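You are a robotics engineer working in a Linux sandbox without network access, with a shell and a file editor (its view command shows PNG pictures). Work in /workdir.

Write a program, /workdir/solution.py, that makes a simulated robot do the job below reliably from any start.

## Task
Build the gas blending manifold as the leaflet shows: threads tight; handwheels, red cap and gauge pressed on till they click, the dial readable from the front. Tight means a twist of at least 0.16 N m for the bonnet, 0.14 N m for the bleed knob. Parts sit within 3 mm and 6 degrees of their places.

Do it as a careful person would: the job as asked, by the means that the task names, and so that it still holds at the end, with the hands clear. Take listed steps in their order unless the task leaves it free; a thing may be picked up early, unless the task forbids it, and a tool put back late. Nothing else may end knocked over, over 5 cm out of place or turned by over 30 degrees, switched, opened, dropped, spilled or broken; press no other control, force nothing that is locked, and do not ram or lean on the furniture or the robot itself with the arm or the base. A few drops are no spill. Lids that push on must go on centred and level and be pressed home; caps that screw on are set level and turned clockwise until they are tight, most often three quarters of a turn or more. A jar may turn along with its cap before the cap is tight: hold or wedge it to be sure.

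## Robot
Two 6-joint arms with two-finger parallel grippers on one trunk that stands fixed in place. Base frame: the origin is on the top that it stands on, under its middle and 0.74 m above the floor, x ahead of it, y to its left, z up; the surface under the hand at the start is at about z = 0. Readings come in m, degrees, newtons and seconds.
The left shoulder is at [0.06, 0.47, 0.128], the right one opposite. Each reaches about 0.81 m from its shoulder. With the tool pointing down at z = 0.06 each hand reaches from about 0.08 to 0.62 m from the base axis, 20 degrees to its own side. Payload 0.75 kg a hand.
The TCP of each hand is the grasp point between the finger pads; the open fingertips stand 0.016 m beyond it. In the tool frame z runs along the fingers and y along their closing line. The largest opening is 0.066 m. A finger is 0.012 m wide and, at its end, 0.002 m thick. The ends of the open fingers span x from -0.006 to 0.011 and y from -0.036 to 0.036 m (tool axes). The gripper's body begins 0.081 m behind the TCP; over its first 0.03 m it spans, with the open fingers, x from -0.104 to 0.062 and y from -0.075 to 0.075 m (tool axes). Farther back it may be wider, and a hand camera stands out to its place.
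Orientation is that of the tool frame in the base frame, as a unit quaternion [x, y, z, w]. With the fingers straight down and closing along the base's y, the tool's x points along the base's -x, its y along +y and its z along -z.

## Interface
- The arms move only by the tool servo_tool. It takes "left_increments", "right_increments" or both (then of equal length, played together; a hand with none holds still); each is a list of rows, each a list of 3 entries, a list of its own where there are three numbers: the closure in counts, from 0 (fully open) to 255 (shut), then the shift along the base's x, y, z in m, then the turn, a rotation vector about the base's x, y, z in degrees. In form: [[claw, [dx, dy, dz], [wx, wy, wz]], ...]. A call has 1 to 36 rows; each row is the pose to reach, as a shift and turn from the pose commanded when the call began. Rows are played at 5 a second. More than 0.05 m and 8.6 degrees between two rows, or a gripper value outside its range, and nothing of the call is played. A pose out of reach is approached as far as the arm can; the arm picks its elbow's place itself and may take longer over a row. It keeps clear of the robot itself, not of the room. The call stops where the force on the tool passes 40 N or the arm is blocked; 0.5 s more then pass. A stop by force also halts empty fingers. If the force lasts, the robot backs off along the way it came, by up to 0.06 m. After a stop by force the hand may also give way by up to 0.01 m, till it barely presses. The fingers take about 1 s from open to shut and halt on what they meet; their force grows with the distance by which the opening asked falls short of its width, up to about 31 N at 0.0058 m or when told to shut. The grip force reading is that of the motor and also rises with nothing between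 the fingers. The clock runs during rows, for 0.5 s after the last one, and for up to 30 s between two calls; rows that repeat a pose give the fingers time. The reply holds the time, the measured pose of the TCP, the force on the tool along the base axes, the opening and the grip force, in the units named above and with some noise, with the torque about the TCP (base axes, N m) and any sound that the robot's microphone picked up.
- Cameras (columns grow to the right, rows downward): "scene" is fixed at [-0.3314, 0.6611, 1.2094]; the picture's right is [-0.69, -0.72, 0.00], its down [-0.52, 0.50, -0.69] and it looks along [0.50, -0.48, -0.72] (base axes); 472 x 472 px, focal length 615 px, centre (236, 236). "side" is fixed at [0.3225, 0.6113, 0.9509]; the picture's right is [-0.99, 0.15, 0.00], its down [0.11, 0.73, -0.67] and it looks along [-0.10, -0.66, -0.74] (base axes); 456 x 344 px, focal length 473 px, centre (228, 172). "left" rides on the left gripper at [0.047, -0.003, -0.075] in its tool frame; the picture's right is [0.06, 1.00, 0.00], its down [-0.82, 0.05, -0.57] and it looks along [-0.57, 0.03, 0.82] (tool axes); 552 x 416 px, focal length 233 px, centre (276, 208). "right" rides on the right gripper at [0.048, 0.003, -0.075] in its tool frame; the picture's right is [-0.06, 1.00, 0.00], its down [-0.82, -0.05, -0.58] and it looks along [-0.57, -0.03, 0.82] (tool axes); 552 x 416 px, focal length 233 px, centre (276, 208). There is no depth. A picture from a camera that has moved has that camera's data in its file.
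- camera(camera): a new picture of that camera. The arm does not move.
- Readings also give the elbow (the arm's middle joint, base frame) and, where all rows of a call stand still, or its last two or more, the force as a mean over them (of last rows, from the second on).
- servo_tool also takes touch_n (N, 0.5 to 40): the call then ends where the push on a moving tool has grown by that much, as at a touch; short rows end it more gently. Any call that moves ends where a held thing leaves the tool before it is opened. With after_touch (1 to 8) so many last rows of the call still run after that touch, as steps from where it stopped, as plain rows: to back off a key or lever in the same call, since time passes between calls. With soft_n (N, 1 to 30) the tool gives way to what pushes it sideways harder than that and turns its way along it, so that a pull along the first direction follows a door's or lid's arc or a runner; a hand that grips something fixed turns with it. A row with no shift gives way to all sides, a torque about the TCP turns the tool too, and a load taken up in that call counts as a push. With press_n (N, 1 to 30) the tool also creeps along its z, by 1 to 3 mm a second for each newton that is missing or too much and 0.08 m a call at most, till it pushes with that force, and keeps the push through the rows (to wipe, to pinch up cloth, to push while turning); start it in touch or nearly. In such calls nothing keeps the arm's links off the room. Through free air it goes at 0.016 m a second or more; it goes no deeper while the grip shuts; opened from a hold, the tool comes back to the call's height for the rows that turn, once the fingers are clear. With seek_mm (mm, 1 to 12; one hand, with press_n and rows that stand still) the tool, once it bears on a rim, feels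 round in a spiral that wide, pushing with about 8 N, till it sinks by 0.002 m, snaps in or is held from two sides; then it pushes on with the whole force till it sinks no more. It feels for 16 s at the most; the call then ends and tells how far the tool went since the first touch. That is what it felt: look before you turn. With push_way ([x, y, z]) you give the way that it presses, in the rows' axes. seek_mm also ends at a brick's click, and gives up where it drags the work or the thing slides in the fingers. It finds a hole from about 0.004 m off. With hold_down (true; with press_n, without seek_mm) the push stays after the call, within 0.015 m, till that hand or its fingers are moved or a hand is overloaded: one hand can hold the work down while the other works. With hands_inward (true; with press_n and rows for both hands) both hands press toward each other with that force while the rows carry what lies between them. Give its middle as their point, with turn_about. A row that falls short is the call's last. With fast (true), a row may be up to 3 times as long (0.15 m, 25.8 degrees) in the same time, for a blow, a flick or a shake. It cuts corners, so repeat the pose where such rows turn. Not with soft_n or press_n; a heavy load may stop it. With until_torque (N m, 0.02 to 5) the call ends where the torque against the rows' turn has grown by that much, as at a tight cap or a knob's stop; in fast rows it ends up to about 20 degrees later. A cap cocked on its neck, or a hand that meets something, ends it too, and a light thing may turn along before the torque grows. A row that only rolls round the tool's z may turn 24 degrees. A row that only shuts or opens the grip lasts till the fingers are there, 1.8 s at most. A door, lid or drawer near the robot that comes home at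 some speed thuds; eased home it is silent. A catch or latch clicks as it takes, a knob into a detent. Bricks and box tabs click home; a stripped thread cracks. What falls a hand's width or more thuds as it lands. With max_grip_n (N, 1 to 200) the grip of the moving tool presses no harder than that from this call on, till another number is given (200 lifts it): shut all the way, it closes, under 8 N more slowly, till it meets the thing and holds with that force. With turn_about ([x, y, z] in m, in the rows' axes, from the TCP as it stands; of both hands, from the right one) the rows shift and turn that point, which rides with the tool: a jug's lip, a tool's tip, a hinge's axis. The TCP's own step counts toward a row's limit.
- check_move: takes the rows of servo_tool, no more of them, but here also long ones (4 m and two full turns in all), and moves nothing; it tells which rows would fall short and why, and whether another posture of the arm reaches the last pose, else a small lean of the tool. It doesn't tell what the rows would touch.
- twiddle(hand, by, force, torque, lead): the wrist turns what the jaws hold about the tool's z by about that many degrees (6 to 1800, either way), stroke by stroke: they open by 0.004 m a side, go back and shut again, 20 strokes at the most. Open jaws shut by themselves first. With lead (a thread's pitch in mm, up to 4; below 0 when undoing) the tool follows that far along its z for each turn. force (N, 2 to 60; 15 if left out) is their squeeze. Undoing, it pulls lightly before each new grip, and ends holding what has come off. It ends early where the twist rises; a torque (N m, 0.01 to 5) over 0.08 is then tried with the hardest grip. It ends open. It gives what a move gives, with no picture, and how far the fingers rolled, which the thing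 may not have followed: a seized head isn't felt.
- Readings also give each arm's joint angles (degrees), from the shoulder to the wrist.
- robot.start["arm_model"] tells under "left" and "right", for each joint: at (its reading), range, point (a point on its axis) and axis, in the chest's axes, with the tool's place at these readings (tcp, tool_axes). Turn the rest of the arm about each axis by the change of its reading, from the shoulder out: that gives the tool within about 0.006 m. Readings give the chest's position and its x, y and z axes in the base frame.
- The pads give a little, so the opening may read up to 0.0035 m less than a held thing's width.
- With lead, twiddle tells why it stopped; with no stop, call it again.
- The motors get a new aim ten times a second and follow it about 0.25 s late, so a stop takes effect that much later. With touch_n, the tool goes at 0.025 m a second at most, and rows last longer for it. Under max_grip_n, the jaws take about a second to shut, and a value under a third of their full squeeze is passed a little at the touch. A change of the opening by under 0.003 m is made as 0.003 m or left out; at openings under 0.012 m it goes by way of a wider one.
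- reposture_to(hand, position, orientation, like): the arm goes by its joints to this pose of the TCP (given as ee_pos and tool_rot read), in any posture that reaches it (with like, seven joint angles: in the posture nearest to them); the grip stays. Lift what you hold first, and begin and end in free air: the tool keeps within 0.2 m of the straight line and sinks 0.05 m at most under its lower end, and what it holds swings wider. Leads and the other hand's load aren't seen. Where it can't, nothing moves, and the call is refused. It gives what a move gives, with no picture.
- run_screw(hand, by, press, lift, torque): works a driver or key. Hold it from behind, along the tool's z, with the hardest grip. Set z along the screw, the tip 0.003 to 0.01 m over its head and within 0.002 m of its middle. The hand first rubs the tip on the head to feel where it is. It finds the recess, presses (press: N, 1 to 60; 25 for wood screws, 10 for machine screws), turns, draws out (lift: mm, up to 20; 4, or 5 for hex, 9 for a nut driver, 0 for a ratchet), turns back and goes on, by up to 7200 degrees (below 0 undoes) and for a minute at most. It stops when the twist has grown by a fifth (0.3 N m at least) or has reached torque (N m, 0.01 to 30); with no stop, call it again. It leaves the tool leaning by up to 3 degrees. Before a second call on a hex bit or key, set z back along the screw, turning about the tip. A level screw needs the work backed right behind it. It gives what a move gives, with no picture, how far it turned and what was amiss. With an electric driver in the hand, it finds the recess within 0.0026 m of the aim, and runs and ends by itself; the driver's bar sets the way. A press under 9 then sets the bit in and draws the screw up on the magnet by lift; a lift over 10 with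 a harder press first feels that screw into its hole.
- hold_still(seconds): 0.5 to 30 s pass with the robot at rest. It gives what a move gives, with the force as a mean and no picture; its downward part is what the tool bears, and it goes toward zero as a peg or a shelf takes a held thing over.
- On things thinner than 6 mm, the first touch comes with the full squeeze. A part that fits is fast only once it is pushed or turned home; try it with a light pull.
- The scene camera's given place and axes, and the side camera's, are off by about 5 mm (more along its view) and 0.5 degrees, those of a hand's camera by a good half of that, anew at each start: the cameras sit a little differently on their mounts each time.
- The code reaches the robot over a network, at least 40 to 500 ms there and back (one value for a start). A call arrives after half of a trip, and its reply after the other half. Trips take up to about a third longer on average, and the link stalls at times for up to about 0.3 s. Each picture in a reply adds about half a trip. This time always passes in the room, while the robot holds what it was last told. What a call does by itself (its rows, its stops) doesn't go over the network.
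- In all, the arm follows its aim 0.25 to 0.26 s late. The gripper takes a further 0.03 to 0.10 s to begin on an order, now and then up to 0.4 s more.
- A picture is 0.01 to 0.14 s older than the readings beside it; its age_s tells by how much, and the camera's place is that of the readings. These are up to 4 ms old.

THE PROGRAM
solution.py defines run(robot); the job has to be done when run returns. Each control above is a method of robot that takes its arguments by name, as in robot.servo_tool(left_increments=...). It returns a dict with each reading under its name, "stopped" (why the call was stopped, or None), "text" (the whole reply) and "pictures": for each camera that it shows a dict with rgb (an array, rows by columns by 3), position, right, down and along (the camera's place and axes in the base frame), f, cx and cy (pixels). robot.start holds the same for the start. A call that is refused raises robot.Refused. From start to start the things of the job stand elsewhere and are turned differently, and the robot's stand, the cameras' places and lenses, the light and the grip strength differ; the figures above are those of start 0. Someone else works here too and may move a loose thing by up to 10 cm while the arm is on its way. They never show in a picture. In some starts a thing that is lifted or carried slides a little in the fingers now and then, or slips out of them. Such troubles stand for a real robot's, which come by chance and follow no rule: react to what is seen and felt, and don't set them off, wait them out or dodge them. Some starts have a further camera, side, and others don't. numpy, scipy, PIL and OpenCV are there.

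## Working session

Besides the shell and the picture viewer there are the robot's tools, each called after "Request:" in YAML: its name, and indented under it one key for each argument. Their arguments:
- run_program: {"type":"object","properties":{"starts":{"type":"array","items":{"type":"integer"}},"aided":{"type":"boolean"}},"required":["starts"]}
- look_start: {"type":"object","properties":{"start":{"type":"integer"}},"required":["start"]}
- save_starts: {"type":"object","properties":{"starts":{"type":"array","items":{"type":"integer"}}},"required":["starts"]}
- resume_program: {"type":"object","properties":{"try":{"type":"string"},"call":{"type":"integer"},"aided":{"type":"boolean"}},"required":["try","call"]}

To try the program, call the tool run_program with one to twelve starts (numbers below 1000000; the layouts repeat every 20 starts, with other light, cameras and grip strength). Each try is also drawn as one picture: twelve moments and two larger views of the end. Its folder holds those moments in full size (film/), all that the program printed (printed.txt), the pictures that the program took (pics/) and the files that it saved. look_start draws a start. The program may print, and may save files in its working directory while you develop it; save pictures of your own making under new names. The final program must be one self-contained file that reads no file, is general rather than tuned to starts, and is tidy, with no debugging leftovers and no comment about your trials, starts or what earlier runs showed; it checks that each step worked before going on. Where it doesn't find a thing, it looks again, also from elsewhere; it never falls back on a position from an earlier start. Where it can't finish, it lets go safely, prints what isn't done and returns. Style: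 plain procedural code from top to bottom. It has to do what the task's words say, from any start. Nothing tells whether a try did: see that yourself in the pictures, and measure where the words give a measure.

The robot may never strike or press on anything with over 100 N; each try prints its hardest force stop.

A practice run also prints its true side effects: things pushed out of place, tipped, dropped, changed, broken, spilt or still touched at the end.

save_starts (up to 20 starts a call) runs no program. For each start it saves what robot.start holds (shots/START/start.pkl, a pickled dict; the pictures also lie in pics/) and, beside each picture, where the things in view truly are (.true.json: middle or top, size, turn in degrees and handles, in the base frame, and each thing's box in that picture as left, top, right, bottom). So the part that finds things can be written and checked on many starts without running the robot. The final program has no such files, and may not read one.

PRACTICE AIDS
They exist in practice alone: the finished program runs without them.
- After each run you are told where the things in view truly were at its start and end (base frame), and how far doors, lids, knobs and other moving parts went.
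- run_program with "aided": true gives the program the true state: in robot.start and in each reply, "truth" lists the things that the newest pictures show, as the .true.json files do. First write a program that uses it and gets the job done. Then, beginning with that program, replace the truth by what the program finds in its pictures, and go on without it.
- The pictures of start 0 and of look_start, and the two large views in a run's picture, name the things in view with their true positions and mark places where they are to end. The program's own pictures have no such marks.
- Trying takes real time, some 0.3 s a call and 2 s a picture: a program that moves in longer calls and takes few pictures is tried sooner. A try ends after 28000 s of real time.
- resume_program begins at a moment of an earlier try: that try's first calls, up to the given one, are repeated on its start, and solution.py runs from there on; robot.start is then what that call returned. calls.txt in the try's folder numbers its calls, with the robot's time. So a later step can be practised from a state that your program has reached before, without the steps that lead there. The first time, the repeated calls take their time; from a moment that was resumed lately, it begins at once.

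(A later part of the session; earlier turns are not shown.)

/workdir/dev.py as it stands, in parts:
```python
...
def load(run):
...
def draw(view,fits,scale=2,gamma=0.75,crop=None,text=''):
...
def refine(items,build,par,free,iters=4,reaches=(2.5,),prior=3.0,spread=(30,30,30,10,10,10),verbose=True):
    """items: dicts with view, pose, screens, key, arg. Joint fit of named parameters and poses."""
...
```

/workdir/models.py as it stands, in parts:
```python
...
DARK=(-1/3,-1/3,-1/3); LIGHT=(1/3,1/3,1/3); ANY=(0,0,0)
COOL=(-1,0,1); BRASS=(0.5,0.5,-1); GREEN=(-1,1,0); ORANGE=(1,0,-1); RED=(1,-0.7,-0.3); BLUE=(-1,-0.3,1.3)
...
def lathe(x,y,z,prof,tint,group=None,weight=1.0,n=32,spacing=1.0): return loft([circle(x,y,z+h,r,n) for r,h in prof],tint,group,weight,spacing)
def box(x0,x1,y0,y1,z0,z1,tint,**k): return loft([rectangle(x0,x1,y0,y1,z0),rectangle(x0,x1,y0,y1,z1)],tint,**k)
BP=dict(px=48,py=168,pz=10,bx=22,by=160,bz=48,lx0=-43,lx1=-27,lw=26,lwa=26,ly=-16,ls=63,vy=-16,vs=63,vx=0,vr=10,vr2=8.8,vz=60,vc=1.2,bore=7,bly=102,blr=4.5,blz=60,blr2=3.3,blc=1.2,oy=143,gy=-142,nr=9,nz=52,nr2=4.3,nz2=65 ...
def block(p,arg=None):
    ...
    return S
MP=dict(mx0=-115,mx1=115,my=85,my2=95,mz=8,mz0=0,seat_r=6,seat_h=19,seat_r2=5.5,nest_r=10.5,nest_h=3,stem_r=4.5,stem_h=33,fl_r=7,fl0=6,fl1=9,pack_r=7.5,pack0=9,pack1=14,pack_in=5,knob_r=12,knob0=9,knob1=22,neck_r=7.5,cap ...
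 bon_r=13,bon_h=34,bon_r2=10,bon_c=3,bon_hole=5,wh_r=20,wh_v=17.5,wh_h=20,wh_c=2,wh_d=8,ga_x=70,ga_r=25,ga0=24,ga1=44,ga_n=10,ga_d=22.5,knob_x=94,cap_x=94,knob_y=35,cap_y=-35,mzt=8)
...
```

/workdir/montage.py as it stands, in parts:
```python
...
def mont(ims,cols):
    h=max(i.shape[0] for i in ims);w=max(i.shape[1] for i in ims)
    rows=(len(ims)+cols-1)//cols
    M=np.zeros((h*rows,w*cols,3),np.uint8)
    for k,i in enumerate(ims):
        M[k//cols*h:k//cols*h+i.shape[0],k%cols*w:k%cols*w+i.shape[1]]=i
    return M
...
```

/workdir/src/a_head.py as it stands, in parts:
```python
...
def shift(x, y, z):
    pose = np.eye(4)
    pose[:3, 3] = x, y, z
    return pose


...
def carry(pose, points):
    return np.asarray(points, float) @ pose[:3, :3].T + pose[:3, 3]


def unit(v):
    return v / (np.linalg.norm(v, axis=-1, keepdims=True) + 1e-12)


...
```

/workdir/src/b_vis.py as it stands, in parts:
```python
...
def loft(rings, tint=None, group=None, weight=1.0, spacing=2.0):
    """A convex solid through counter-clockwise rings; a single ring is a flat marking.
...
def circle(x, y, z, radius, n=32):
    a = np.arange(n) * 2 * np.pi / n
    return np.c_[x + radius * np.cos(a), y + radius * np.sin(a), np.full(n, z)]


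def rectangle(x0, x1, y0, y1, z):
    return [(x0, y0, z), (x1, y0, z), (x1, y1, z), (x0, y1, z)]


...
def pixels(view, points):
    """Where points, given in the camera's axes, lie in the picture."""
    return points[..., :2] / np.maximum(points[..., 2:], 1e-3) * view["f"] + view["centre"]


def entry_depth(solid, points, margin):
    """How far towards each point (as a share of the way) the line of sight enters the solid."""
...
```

```bash
cd /workdir && cat montage.py && cat > t8.py <<'EOF'
from models import *
items,cams=pickle.load(open('items.pkl','rb'))
print(len(items))
for o in('block','valve','other'):
    I=[i for i in items if i['arg']==o]
    print(o,len(I),[ (i['s'],i['view']['i'],int(np.linalg.norm(i['pose'][:3,3])),round(i['fit']['share'],2)) for i in I][:60])
I=[i for i in items if i['arg']=='block' and i['s'] in (1,9)]
cv2.imwrite('v/a.png',mont([draw(i['view'],[i['fit']],1.5) for i in I[:6]],2))
EOF
python t8.py; ls start0/pics
```

```text
import pickle,sys,cv2,numpy as np
def mont(ims,cols):
    h=max(i.shape[0] for i in ims);w=max(i.shape[1] for i in ims)
    rows=(len(ims)+cols-1)//cols
    M=np.zeros((h*rows,w*cols,3),np.uint8)
    for k,i in enumerate(ims):
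        M[k//cols*h:k//cols*h+i.shape[0],k%cols*w:k%cols*w+i.shape[1]]=i
    return M
if __name__=='__main__':
  for cam in ['scene','right','left','side']:
    ims=[]
    for s in range(20):
        S=pickle.load(open(f'shots/{s}/start.pkl','rb'))
        S=S['pictures']
        if cam in S:
            im=S[cam]['rgb'][...,::-1].copy(); cv2.putText(im,str(s),(5,25),0,0.8,(0,255,255),2); ims.append(im)
    cv2.imwrite(f'v/{cam}_a.png',mont(ims[:12],4))
    if ims[12:]: cv2.imwrite(f'v/{cam}_b.png',mont(ims[12:],4))
164
block 79 [(0, 2, 279, np.float64(0.59)), (0, 4, 217, np.float64(0.47)), (0, 6, 186, np.float64(0.58)), (0, 8, 170, np.float64(0.55)), (0, 10, 173, np.float64(0.57)), (0, 12, 191, np.float64(0.53)), (0, 14, 217, np.float64(0.53)), (0, 16, 198, np.float64(0.53)), (0, 18, 178, np.float64(0.52)), (0, 20, 214, np.float64(0.53)), (0, 22, 203, np.float64(0.44)), (0, 24, 166, np.float64(0.52)), (0, 26, 190, np.float64(0.46)), (0, 29, 181, np.float64(0.49)), (0, 31, 223, np.float64(0.48)), (0, 33, 181, np.float64(0.43)), (0, 87, 280, np.float64(0.56)), (0, 89, 280, np.float64(0.56)), (0, 91, 280, np.float64(0.56)), (1, 2, 330, np.float64(0.57)), (1, 4, 208, np.float64(0.58)), (1, 6, 194, np.float64(0.56)), (1, 8, 221, np.float64(0.57)), (1, 10, 175, np.float64(0.48)), (1, 12, 183, np.float64(0.56)), (1, 14, 228, np.float64(0.49)), (1, 16, 188, np.float64(0.45)), (1, 36, 316, np.float64(0.54)), (1, 38, 317, np.float64(0.55)), (2, 3, 329, np.float64(0.57)), (2, 5, 204, np.float64(0.49)), (2, 7, 191, np.float64(0.53)), (2, 9, 218, np.float64(0.51)), (2, 11, 172, np.float64(0.46)), (2, 13, 183, np.float64(0.56)), (2, 15, 232, np.float64(0.53)), (2, 17, 183, np.float64(0.44)), (2, 37, 311, np.float64(0.49)), (2, 39, 311, np.float64(0.48)), (5, 2, 328, np.float64(0.58)),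 (5, 4, 212, np.float64(0.55)), (5, 6, 196, np.float64(0.58)), (5, 8, 223, np.float64(0.55)), (5, 10, 181, np.float64(0.45)), (5, 12, 192, np.float64(0.55)), (5, 14, 237, np.float64(0.53)), (5, 16, 191, np.float64(0.53)), (5, 36, 322, np.float64(0.57)), (5, 38, 323, np.float64(0.58)), (9, 2, 326, np.float64(0.53)), (9, 4, 205, np.float64(0.53)), (9, 6, 190, np.float64(0.54)), (9, 8, 219, np.float64(0.53)), (9, 10, 177, np.float64(0.52)), (9, 12, 184, np.float64(0.48)), (9, 14, 225, np.float64(0.5)), (9, 16, 183, np.float64(0.45)), (9, 36, 314, np.float64(0.52)), (9, 38, 314, np.float64(0.51)), (10, 2, 335, np.float64(0.55))]
valve 55 [(0, 45, 174, np.float64(0.34)), (1, 18, 247, np.float64(0.3)), (1, 20, 187, np.float64(0.42)), (1, 22, 156, np.float64(0.37)), (1, 24, 123, np.float64(0.39)), (1, 40, 278, np.float64(0.46)), (1, 42, 199, np.float64(0.44)), (1, 44, 172, np.float64(0.46)), (1, 46, 161, np.float64(0.45)), (1, 48, 160, np.float64(0.52)), (2, 19, 242, np.float64(0.31)), (2, 21, 190, np.float64(0.4)), (2, 23, 157, np.float64(0.41)), (2, 25, 121, np.float64(0.4)), (2, 41, 284, np.float64(0.53)), (2, 43, 205, np.float64(0.5)), (2, 45, 176, np.float64(0.49)), (2, 47, 169, np.float64(0.51)), (2, 49, 169, np.float64(0.54)), (5, 18, 244, np.float64(0.34)), (5, 20, 187, np.float64(0.41)), (5, 22, 157, np.float64(0.36)), (5, 24, 120, np.float64(0.39)), (5, 40, 275, np.float64(0.49)), (5, 42, 195, np.float64(0.45)), (5, 44, 170, np.float64(0.47)), (5, 46, 160, np.float64(0.42)), (5, 48, 160, np.float64(0.45)), (9, 18, 235, np.float64(0.29)), (9, 20, 179, np.float64(0.32)), (9, 22, 147, np.float64(0.35)), (9, 24, 115, np.float64(0.36)), (9, 40, 269, np.float64(0.51)), (9, 42, 186, np.float64(0.44)), (9, 44, 160, np.float64(0.47)), (9, 46, 156, np.float64(0.4)), (9, 48, 156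, np.float64(0.45)), (10, 18, 245, np.float64(0.31)), (10, 20, 191, np.float64(0.39)), (10, 22, 158, np.float64(0.39)), (10, 24, 120, np.float64(0.38)), (10, 40, 280, np.float64(0.51)), (10, 42, 200, np.float64(0.47)), (10, 44, 176, np.float64(0.5)), (10, 46, 166, np.float64(0.48)), (10, 48, 166, np.float64(0.53)), (13, 18, 240, np.float64(0.32)), (13, 20, 181, np.float64(0.39)), (13, 22, 150, np.float64(0.4)), (13, 24, 116, np.float64(0.35)), (13, 40, 272, np.float64(0.45)), (13, 42, 189, np.float64(0.34)), (13, 44, 163, np.float64(0.41)), (13, 46, 157, np.float64(0.4)), (13, 48, 157, np.float64(0.45))]
other 30 [(0, 67, 246, np.float64(0.45)), (0, 69, 180, np.float64(0.43)), (0, 71, 150, np.float64(0.42)), (0, 73, 157, np.float64(0.51)), (0, 81, 206, np.float64(0.33)), (0, 83, 176, np.float64(0.46)), (1, 27, 266, np.float64(0.45)), (1, 29, 198, np.float64(0.39)), (1, 31, 177, np.float64(0.42)), (1, 33, 168, np.float64(0.43)), (2, 28, 268, np.float64(0.46)), (2, 30, 204, np.float64(0.37)), (2, 32, 175, np.float64(0.37)), (2, 34, 163, np.float64(0.43)), (5, 27, 268, np.float64(0.47)), (5, 29, 207, np.float64(0.39)), (5, 31, 180, np.float64(0.38)), (5, 33, 167, np.float64(0.41)), (9, 27, 262, np.float64(0.4)), (9, 29, 200, np.float64(0.34)), (9, 31, 172, np.float64(0.32)), (9, 33, 163, np.float64(0.51)), (10, 27, 274, np.float64(0.44)), (10, 29, 209, np.float64(0.35)), (10, 31, 181, np.float64(0.31)), (10, 33, 169, np.float64(0.47)), (13, 27, 263, np.float64(0.46)), (13, 29, 199, np.float64(0.39)), (13, 31, 171, np.float64(0.38)), (13, 33, 161, np.float64(0.42))]
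000_left.json
000_left.png
000_right.json
000_right.png
000_scene.json
000_scene.png
000_side.json
000_side.png
```

View /workdir/v/a.png

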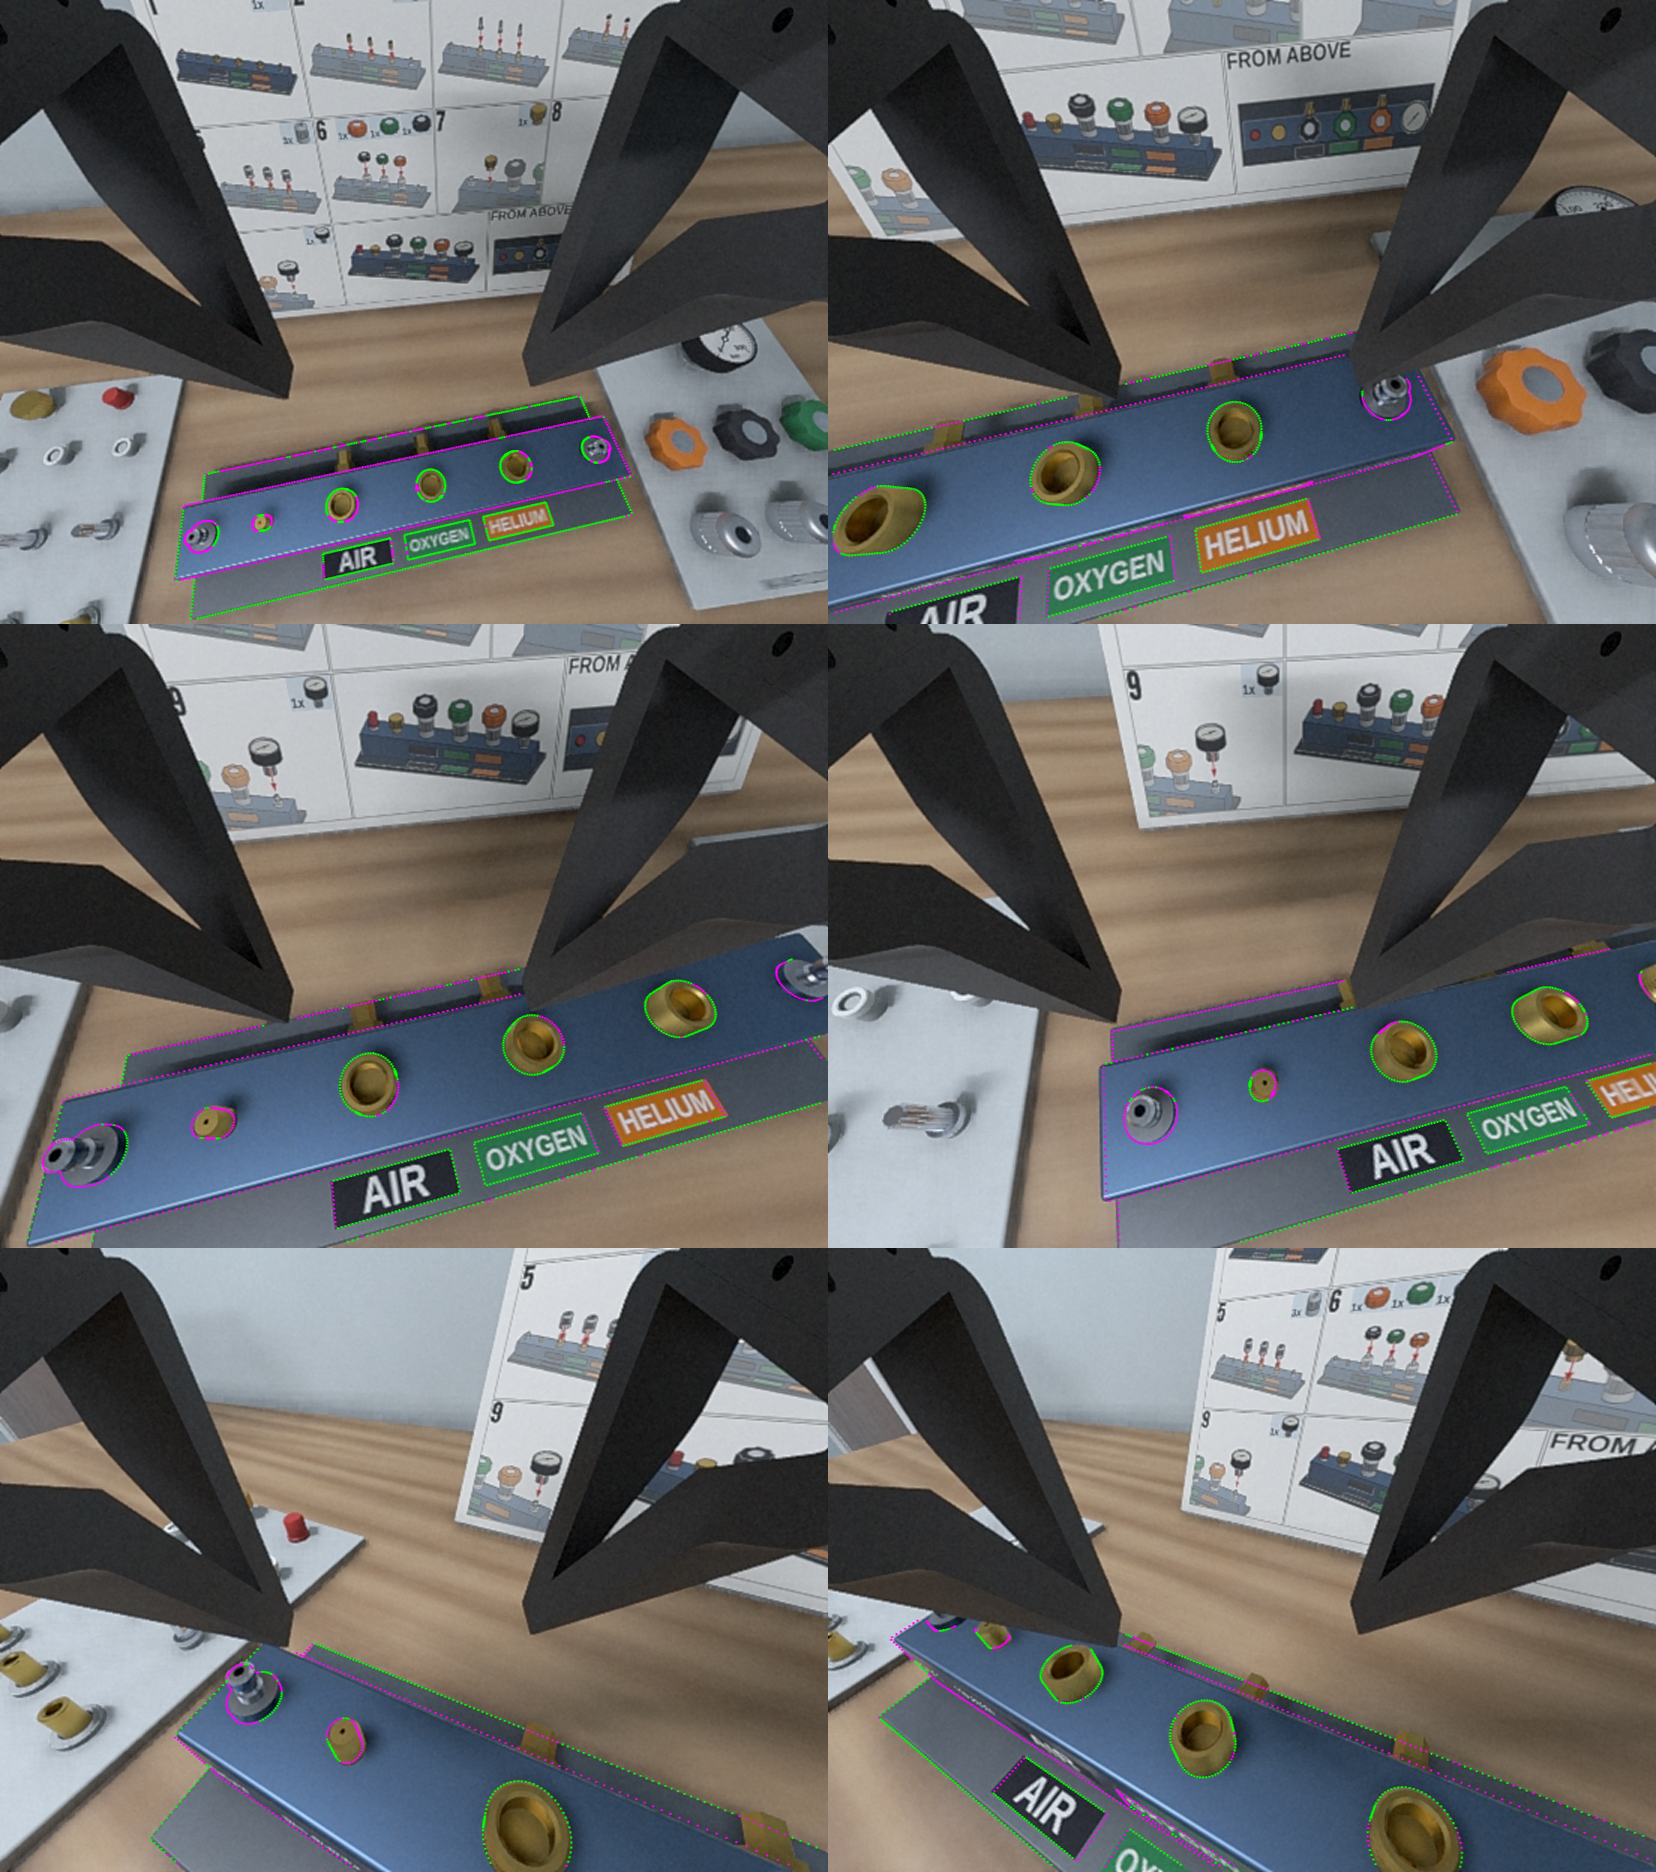

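```bash
cd /workdir && cat > t8.py <<'EOF'
from models import *
import time
items,cams=pickle.load(open('items.pkl','rb'))
I=[i for i in items if i['arg']=='block' and i['fit']['share']>0.42]
free=[k for k in BP if k not in('py','pz0','lz','fx')]
t=time.time()
p=refine(I,block,BP,free,iters=10,reaches=(6,6,5,4,3,3,2.5,2.5,2,2))
print(time.time()-t)
pickle.dump((p,I),open('blockfit.pkl','wb'))
J=[i for i in I if i['s'] in (1,)]
cv2.imwrite('v/a.png',mont([draw(i['view'],[i['fit']],1.5) for i in J[1:5]],2))
EOF
python t8.py; python - <<'EOF'
import json
print([t for t in json.load(open('/workdir/shots/0/pics/000_side.true.json'))['things']])
EOF
```

```text
0 rms 0.501 share 0.773 step 6.465
1 rms 0.316 share 0.847 step 1.455
2 rms 0.278 share 0.842 step 0.376
3 rms 0.26 share 0.823 step 0.229
4 rms 0.238 share 0.788 step 0.276
5 rms 0.237 share 0.789 step 0.203
6 rms 0.223 share 0.761 step 0.079
7 rms 0.222 share 0.762 step 0.052
8 rms 0.218 share 0.755 step 0.035
9 rms 0.218 share 0.755 step 0.035
{'px': (47.91, 0.02), 'pz': (4.41, 0.24), 'bx': (20.81, 0.05), 'by': (161.37, 0.06), 'bz': (40.96, 0.24), 'lx0': (-43.08, 0.02), 'lx1': (-27.11, 0.02), 'lw': (26.12, 0.02), 'lwa': (25.94, 0.02), 'ly': (-15.03, 0.04), 'ls': (63.25, 0.02), 'vy': (-15.05, 0.05), 'vs': (63.26, 0.03), 'vx': (-0.23, 0.05), 'vr': (9.98, 0.01), 'vr2': (9.18, 0.1), 'vz': (52.62, 0.27), 'vc': (1.32, 0.13), 'bore': (7.0, 3.0), 'bly': (102.49, 0.06), 'blr': (4.91, 0.02), 'blz': (52.38, 0.33), 'blr2': (4.06, 0.17), 'blc': (1.68, 0.26), 'oy': (143.76, 0.08), 'gy': (-139.57, 0.08), 'nr': (8.6, 0.04), 'nz': (45.59, 0.3), 'nr2': (4.32, 0.1), 'nz2': (57.75, 0.29), 'nr3': (4.67, 0.08), 'fz0': (12.91, 0.3), 'fz1': (31.9, 0.29), 'fw': (26.58, 0.13)}
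17.804852724075317
[{'name': 'manifold block', 'centre': [0.324, -0.256, 0.033], 'size': [0.336, 0.096, 0.065], 'yaw': -90.0, 'tilt': 0, 'foot_top_z': [0.0, 0.065], 'box': [158, 120, 205, 224]}, {'name': 'valve seat', 'centre': [0.248, 0.1, 0.017], 'size': [0.012, 0.012, 0.019], 'yaw': -90.0, 'tilt': 0, 'foot_top_z': [0.008, 0.027], 'box': [224, 278, 229, 286]}, {'name': 'valve stem', 'centre': [0.306, 0.1, 0.024], 'size': [0.014, 0.014, 0.033], 'yaw': -90.0, 'tilt': 0, 'foot_top_z': [0.008, 0.041], 'box': [197, 279, 204, 290]}, {'name': 'stem packing', 'centre': [0.366, 0.1, 0.02], 'size': [0.015, 0.015, 0.005], 'yaw': -90.0, 'tilt': 0, 'foot_top_z': [0.017, 0.022]}, {'name': 'valve seat', 'centre': [0.248, 0.045, 0.017], 'size': [0.012, 0.012, 0.019], 'yaw': -90.0, 'tilt': 0, 'foot_top_z': [0.008, 0.027], 'box': [220, 257, 226, 265]}, {'name': 'valve stem', 'centre': [0.306, 0.045, 0.024], 'size': [0.014, 0.014, 0.033], 'yaw': -90.0, 'tilt': 0, 'foot_top_z': [0.008, 0.041], 'box': [195, 257, 201, 268]}, {'name': 'stem packing', 'centre': [0.366, 0.045, 0.02], 'size': [0.015, 0.015, 0.005], 'yaw': -90.0, 'tilt': 0, 'foot_top_z': [0.017, 0.022]}, {'name': 'valve seat', 'centre': [0.248, -0.01, 0.017], 'size': [0.012, 0.012, 0.019], 'yaw': -90.0, 'tilt': 0, 'foot_top_z': [0.008, 0.027], 'box': [217, 237, 222, 245]}, {'name': 'valve stem', 'centre': [0.306, -0.01, 0.024], 'size': [0.014, 0.014, 0.033], 'yaw': -90.0, 'tilt': 0, 'foot_top_z': [0.008, 0.041], 'box': [192, 237, 198, 248]}, {'name': 'stem packing', 'centre': [0.366, -0.01, 0.02], 'size': [0.015, 0.015, 0.005], 'yaw': -90.0, 'tilt': 0, 'foot_top_z': [0.017, 0.022]}, {'name': 'bonnet', 'centre': [0.248, -0.473, 0.025], 'size': [0.026, 0.026, 0.034], 'yaw': -90.0, 'tilt': 0, 'foot_top_z': [0.008, 0.042], 'box': [193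, 104, 203, 118]}, {'name': 'black handwheel', 'centre': [0.312, -0.535, 0.018], 'size': [0.04, 0.04, 0.02], 'yaw': -90.0, 'tilt': 0, 'foot_top_z': [0.008, 0.028], 'box': [168, 96, 182, 108]}, {'name': 'bonnet', 'centre': [0.248, -0.535, 0.025], 'size': [0.026, 0.026, 0.034], 'yaw': -90.0, 'tilt': 0, 'foot_top_z': [0.008, 0.042], 'box': [191, 91, 200, 105]}, {'name': 'green handwheel', 'centre': [0.312, -0.597, 0.018], 'size': [0.04, 0.04, 0.02], 'yaw': -90.0, 'tilt': 0, 'foot_top_z': [0.008, 0.028], 'box': [167, 83, 180, 95]}, {'name': 'bonnet', 'centre': [0.248, -0.597, 0.025], 'size': [0.026, 0.026, 0.034], 'yaw': -90.0, 'tilt': 0, 'foot_top_z': [0.008, 0.042], 'box': [189, 79, 198, 92]}, {'name': 'orange handwheel', 'centre': [0.312, -0.473, 0.018], 'size': [0.04, 0.04, 0.02], 'yaw': -90.0, 'tilt': 0, 'foot_top_z': [0.008, 0.028], 'box': [170, 108, 184, 120]}]
```

View /workdir/v/a.png

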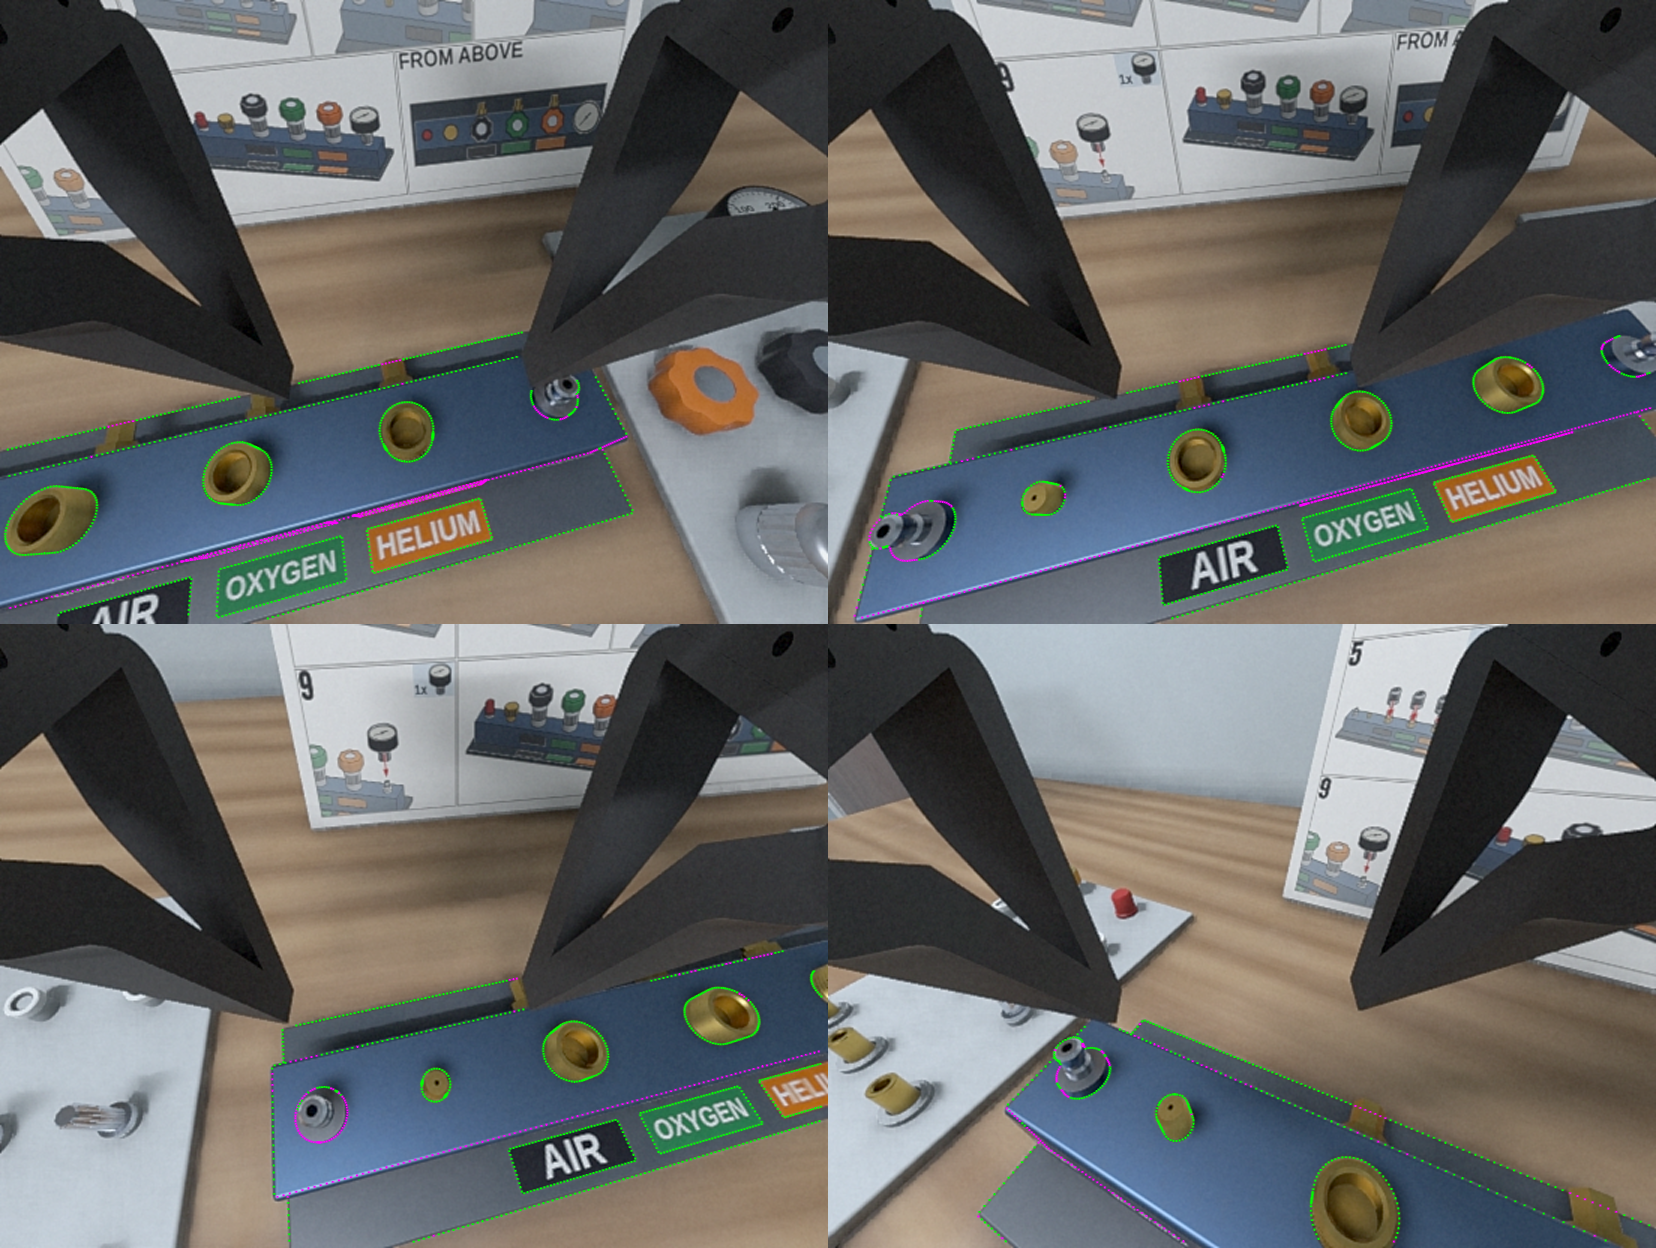

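```bash
cd /workdir && cat > t9.py <<'EOF'
from models import *
p,I=pickle.load(open('blockfit.pkl','rb'))
ims=[]
for pt in [(0,143.5,50),(0,102,48),(0,48,48),(0,-139.5,50)]:
    c=[]
    for i in I:
        P=carry(i['pose'],pt);px=pixels(i['view'],P)
        if P[2]>20 and 20<px[0]<530 and 20<px[1]<400 and all(entry_depth(s,P[None],5)[0]>1 for s in i['screens']):
            d=unit(inv(i['pose'])[:3,3]-pt);c.append((P[2],d[2],px,i))
    c.sort(key=lambda x:x[0]+60*x[1])
    for z,e,px,i in c[:12:2]:
        r=int(18*232/z)
        im=draw(i['view'],[],130/r,crop=(*px,r),text=f"{i['s']} {z:.0f} {np.degrees(np.arcsin(e)):.0f}")
        ims.append(cv2.resize(im,(260,260)))
cv2.imwrite('v/a.png',mont(ims,6))
EOF
python t9.py
```

```text
(no output)
```

View /workdir/v/a.png

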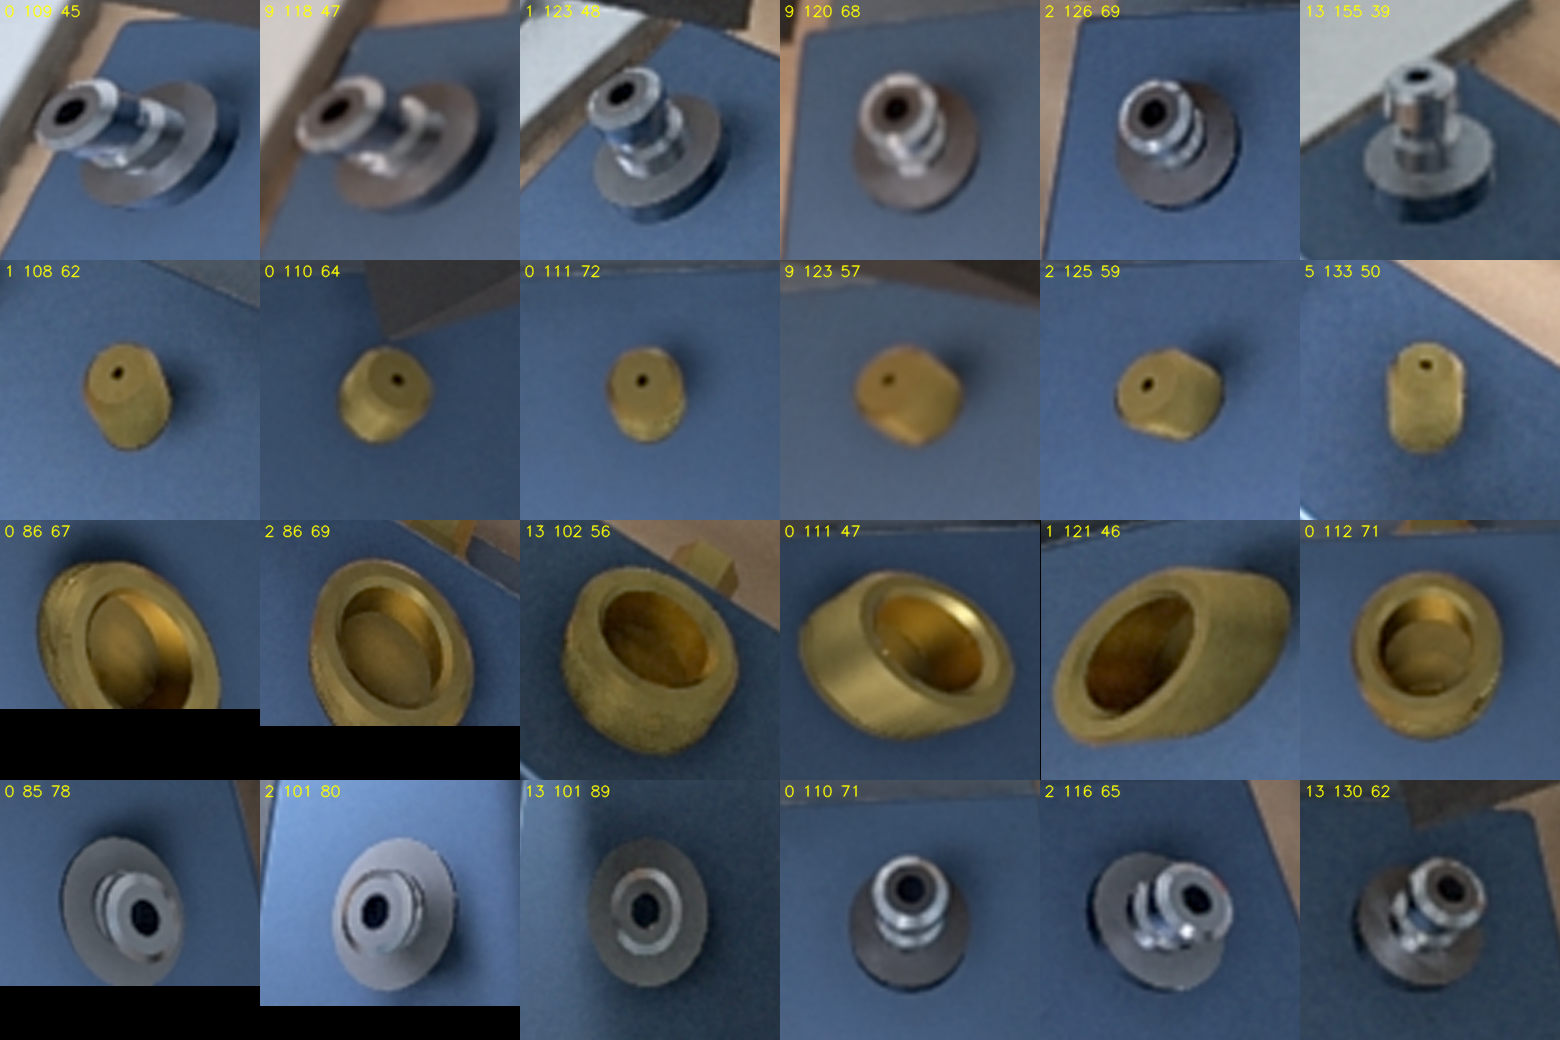

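```bash
cd /workdir && python - <<'EOF'
import re
s=open('models.py').read()
a=s.index('BP=dict(');b=s.index('MP=dict(')
new='''BP=dict(px=48,py=168,pz=11.6,pz0=7,bx=20.8,by=161,bz=48.2,lx0=-43,lx1=-27,lw=26,ly=-15,ls=63,vy=-15,vx=0,vr=10,vr2=9.2,vz=59.9,vc=1.0,bly=102,blr=5,blz=59.6,blr2=4,blc=1.0,oy=143,gy=-139,nr=8,nz=52,nr2=4.5,nz2=65,nh=1.8,fz0=20,fz1=39,fw=26,bx0=20.8,bz0=48.2,lwa=26,nx=0,py2=168,px2=48)
def block(p,arg=None):
    S=[box(-p['px'],p['px2'],-p['py'],p['py2'],p['pz0'],p['pz'],COOL,weight=0.5),box(-p['bx0'],p['bx'],-p['by'],p['by'],p['pz'],p['bz'],BLUE,weight=0.5)]
    S[1]['weights']=S[1]['weights']*(S[1]['points'][:,2]>p['bz']-0.1)*(S[1]['points'][:,0]>-p['bx0']+0.1)
    for k,t in ((1,DARK),(0,GREEN),(-1,ORANGE)):
        y=p['ly']+k*p['ls'];w=p['lwa'] if k==1 else p['lw']
        S.append(loft([rectangle(p['lx0'],p['lx1'],y-w,y+w,p['pz']+0.1)],t,spacing=1.5))
        y=p['vy']+k*p['ls']
        S.append(lathe(p['vx'],y,0,[(p['vr'],p['bz']),(p['vr'],p['vz']-p['vc']),(p['vr']-p['vc'],p['vz'])],BRASS))
    S.append(lathe(p['vx'],p['bly'],0,[(p['blr'],p['bz']),(p['blr'],p['blz']-p['blc']),(p['blr']-p['blc'],p['blz'])],BRASS))
    for y in(p['oy'],p['gy']):
        S.append(lathe(p['nx'],y,0,[(p['nr'],p['bz']),(p['nr'],p['nz'])],ANY,y>0,0.2))
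        S.append(lathe(p['nx'],y,0,[(p['nr2'],p['nz']),(p['nr2'],p['nz2']-1),(p['nr2']-1,p['nz2'])],ANY,y>0,0.2))
        S.append(loft([circle(p['nx'],y,p['nz2']+.05,p['nh'],16)],DARK,spacing=1.))
    return S
'''
open('models.py','w').write(s[:a]+new+s[b:])
EOF
cat > t8.py <<'EOF'
from models import *
p,I=pickle.load(open('blockfit.pkl','rb'))
for i in I: i['pose']=i['pose']@shift(0,0,-7.25)
free=[k for k in BP if k not in('ls','nz2','bx0','bz0','vr2','blr2','fz0','fz1','fw','vx','ly')]
p=refine(I,block,BP,free,iters=8,reaches=(4,4,3,3,2.5,2.5,2,2))
pickle.dump((p,I),open('blockfit2.pkl','wb'))
EOF
python t8.py
```

```text
0 rms 0.351 share 0.779 step 1.346
1 rms 0.258 share 0.835 step 0.314
2 rms 0.235 share 0.803 step 0.179
3 rms 0.232 share 0.807 step 0.098
4 rms 0.219 share 0.78 step 0.112
5 rms 0.217 share 0.781 step 0.102
6 rms 0.214 share 0.774 step 0.064
7 rms 0.214 share 0.775 step 0.032
{'px': (47.46, 0.05), 'py': (167.36, 0.07), 'pz': (10.71, 0.1), 'pz0': (6.3, 0.26), 'bx': (20.99, 0.03), 'by': (160.78, 0.06), 'bz': (47.15, 0.08), 'lx0': (-42.66, 0.05), 'lx1': (-26.74, 0.05), 'lw': (26.01, 0.02), 'vy': (-15.02, 0.02), 'vr': (9.92, 0.01), 'vz': (60.19, 0.32), 'vc': (2.51, 0.32), 'bly': (102.05, 0.04), 'blr': (4.87, 0.02), 'blz': (59.24, 0.47), 'blc': (1.98, 0.49), 'oy': (143.07, 0.07), 'gy': (-138.97, 0.05), 'nr': (8.49, 0.04), 'nz': (52.18, 0.21), 'nr2': (4.63, 0.07), 'nh': (1.77, 0.02), 'lwa': (25.84, 0.02), 'nx': (-0.21, 0.03), 'py2': (167.37, 0.08), 'px2': (48.04, 0.09)}
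```

```bash
cd /workdir && cat > t10.py <<'EOF'
from models import *
items,cams=pickle.load(open('items.pkl','rb'))
I=[i for i in items if i['arg']=='valve']
free='mx0 mx1 my mz0 mzt seat_r stem_r fl_r fl0 fl1 pack_r pack0 pack_in knob_r knob0 knob1 neck_r cap_r cap_h lip_r knob_x cap_x knob_y cap_y pack1 stem_h'.split()
p=refine(I,mat,MP,free,iters=10,reaches=(6,6,5,4,3,3,2.5,2.5,2,2))
I2=[i for i in items if i['arg']=='other']
free='mx0 mx1 my2 mz0 mzt bon_r bon_r2 bon_c bon_hole wh_r wh_c wh_d wh_h ga_x ga_r ga0 ga1 ga_n ga_d'.split()
p2=refine(I2,mat,MP,free,iters=10,reaches=(6,6,5,4,3,3,2.5,2.5,2,2))
pickle.dump((p,I,p2,I2),open('matfit.pkl','wb'))
J=[i for i in I if i['s'] in (1,)];K=[i for i in I2 if i['s'] in (1,)]
cv2.imwrite('v/a.png',mont([draw(i['view'],[i['fit']],1.5) for i in [J[2],J[3],J[6],J[8],K[1],K[3]]],2))
EOF
python t10.py
```

```text
0 rms 0.552 share 0.641 step 2.223
1 rms 0.407 share 0.707 step 0.888
2 rms 0.361 share 0.695 step 0.762
3 rms 0.324 share 0.672 step 1.454
4 rms 0.28 share 0.638 step 0.976
5 rms 0.275 share 0.641 step 0.468
6 rms 0.251 share 0.615 step 0.12
7 rms 0.249 share 0.616 step 0.041
8 rms 0.242 share 0.609 step 0.021
9 rms 0.242 share 0.61 step 0.018
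{'mx0': (-112.97, 0.04), 'mx1': (116.49, 0.11), 'my': (84.79, 0.04), 'mz0': (6.93, 0.08), 'mzt': (6.96, 0.25), 'seat_r': (5.7, 0.02), 'stem_r': (4.35, 0.03), 'fl_r': (6.91, 0.03), 'fl0': (3.61, 0.1), 'fl1': (7.6, 0.14), 'pack_r': (7.56, 0.02), 'pack0': (8.99, 0.09), 'pack_in': (4.98, 0.02), 'knob_r': (11.82, 0.04), 'knob0': (9.36, 0.14), 'knob1': (20.73, 0.11), 'neck_r': (7.85, 0.06), 'cap_r': (7.66, 0.03), 'cap_h': (17.63, 0.08), 'lip_r': (8.5, 0.04), 'knob_x': (94.1, 0.07), 'cap_x': (94.08, 0.07), 'knob_y': (34.97, 0.04), 'cap_y': (-34.96, 0.03), 'pack1': (13.2, 0.06), 'stem_h': (31.06, 0.1)}
0 rms 0.661 share 0.648 step 2.286
1 rms 0.502 share 0.742 step 1.168
2 rms 0.386 share 0.755 step 1.212
3 rms 0.334 share 0.734 step 0.545
4 rms 0.289 share 0.693 step 0.273
5 rms 0.287 share 0.694 step 0.192
6 rms 0.259 share 0.664 step 0.177
7 rms 0.258 share 0.665 step 0.169
8 rms 0.249 share 0.658 step 0.132
9 rms 0.248 share 0.659 step 0.077
{'mx0': (-112.97, 0.06), 'mx1': (117.07, 0.12), 'my2': (94.95, 0.06), 'mz0': (5.41, 1.68), 'mzt': (7.01, 0.11), 'bon_r': (13.48, 0.02), 'bon_r2': (11.52, 0.06), 'bon_c': (4.26, 0.16), 'bon_hole': (5.11, 0.02), 'wh_r': (19.67, 0.04), 'wh_c': (3.14, 0.11), 'wh_d': (8.96, 0.01), 'wh_h': (19.97, 0.07), 'ga_x': (67.73, 0.05), 'ga_r': (24.61, 0.02), 'ga0': (24.96, 0.11), 'ga1': (44.76, 0.09), 'ga_n': (8.16, 0.21), 'ga_d': (21.99, 0.02)}
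```

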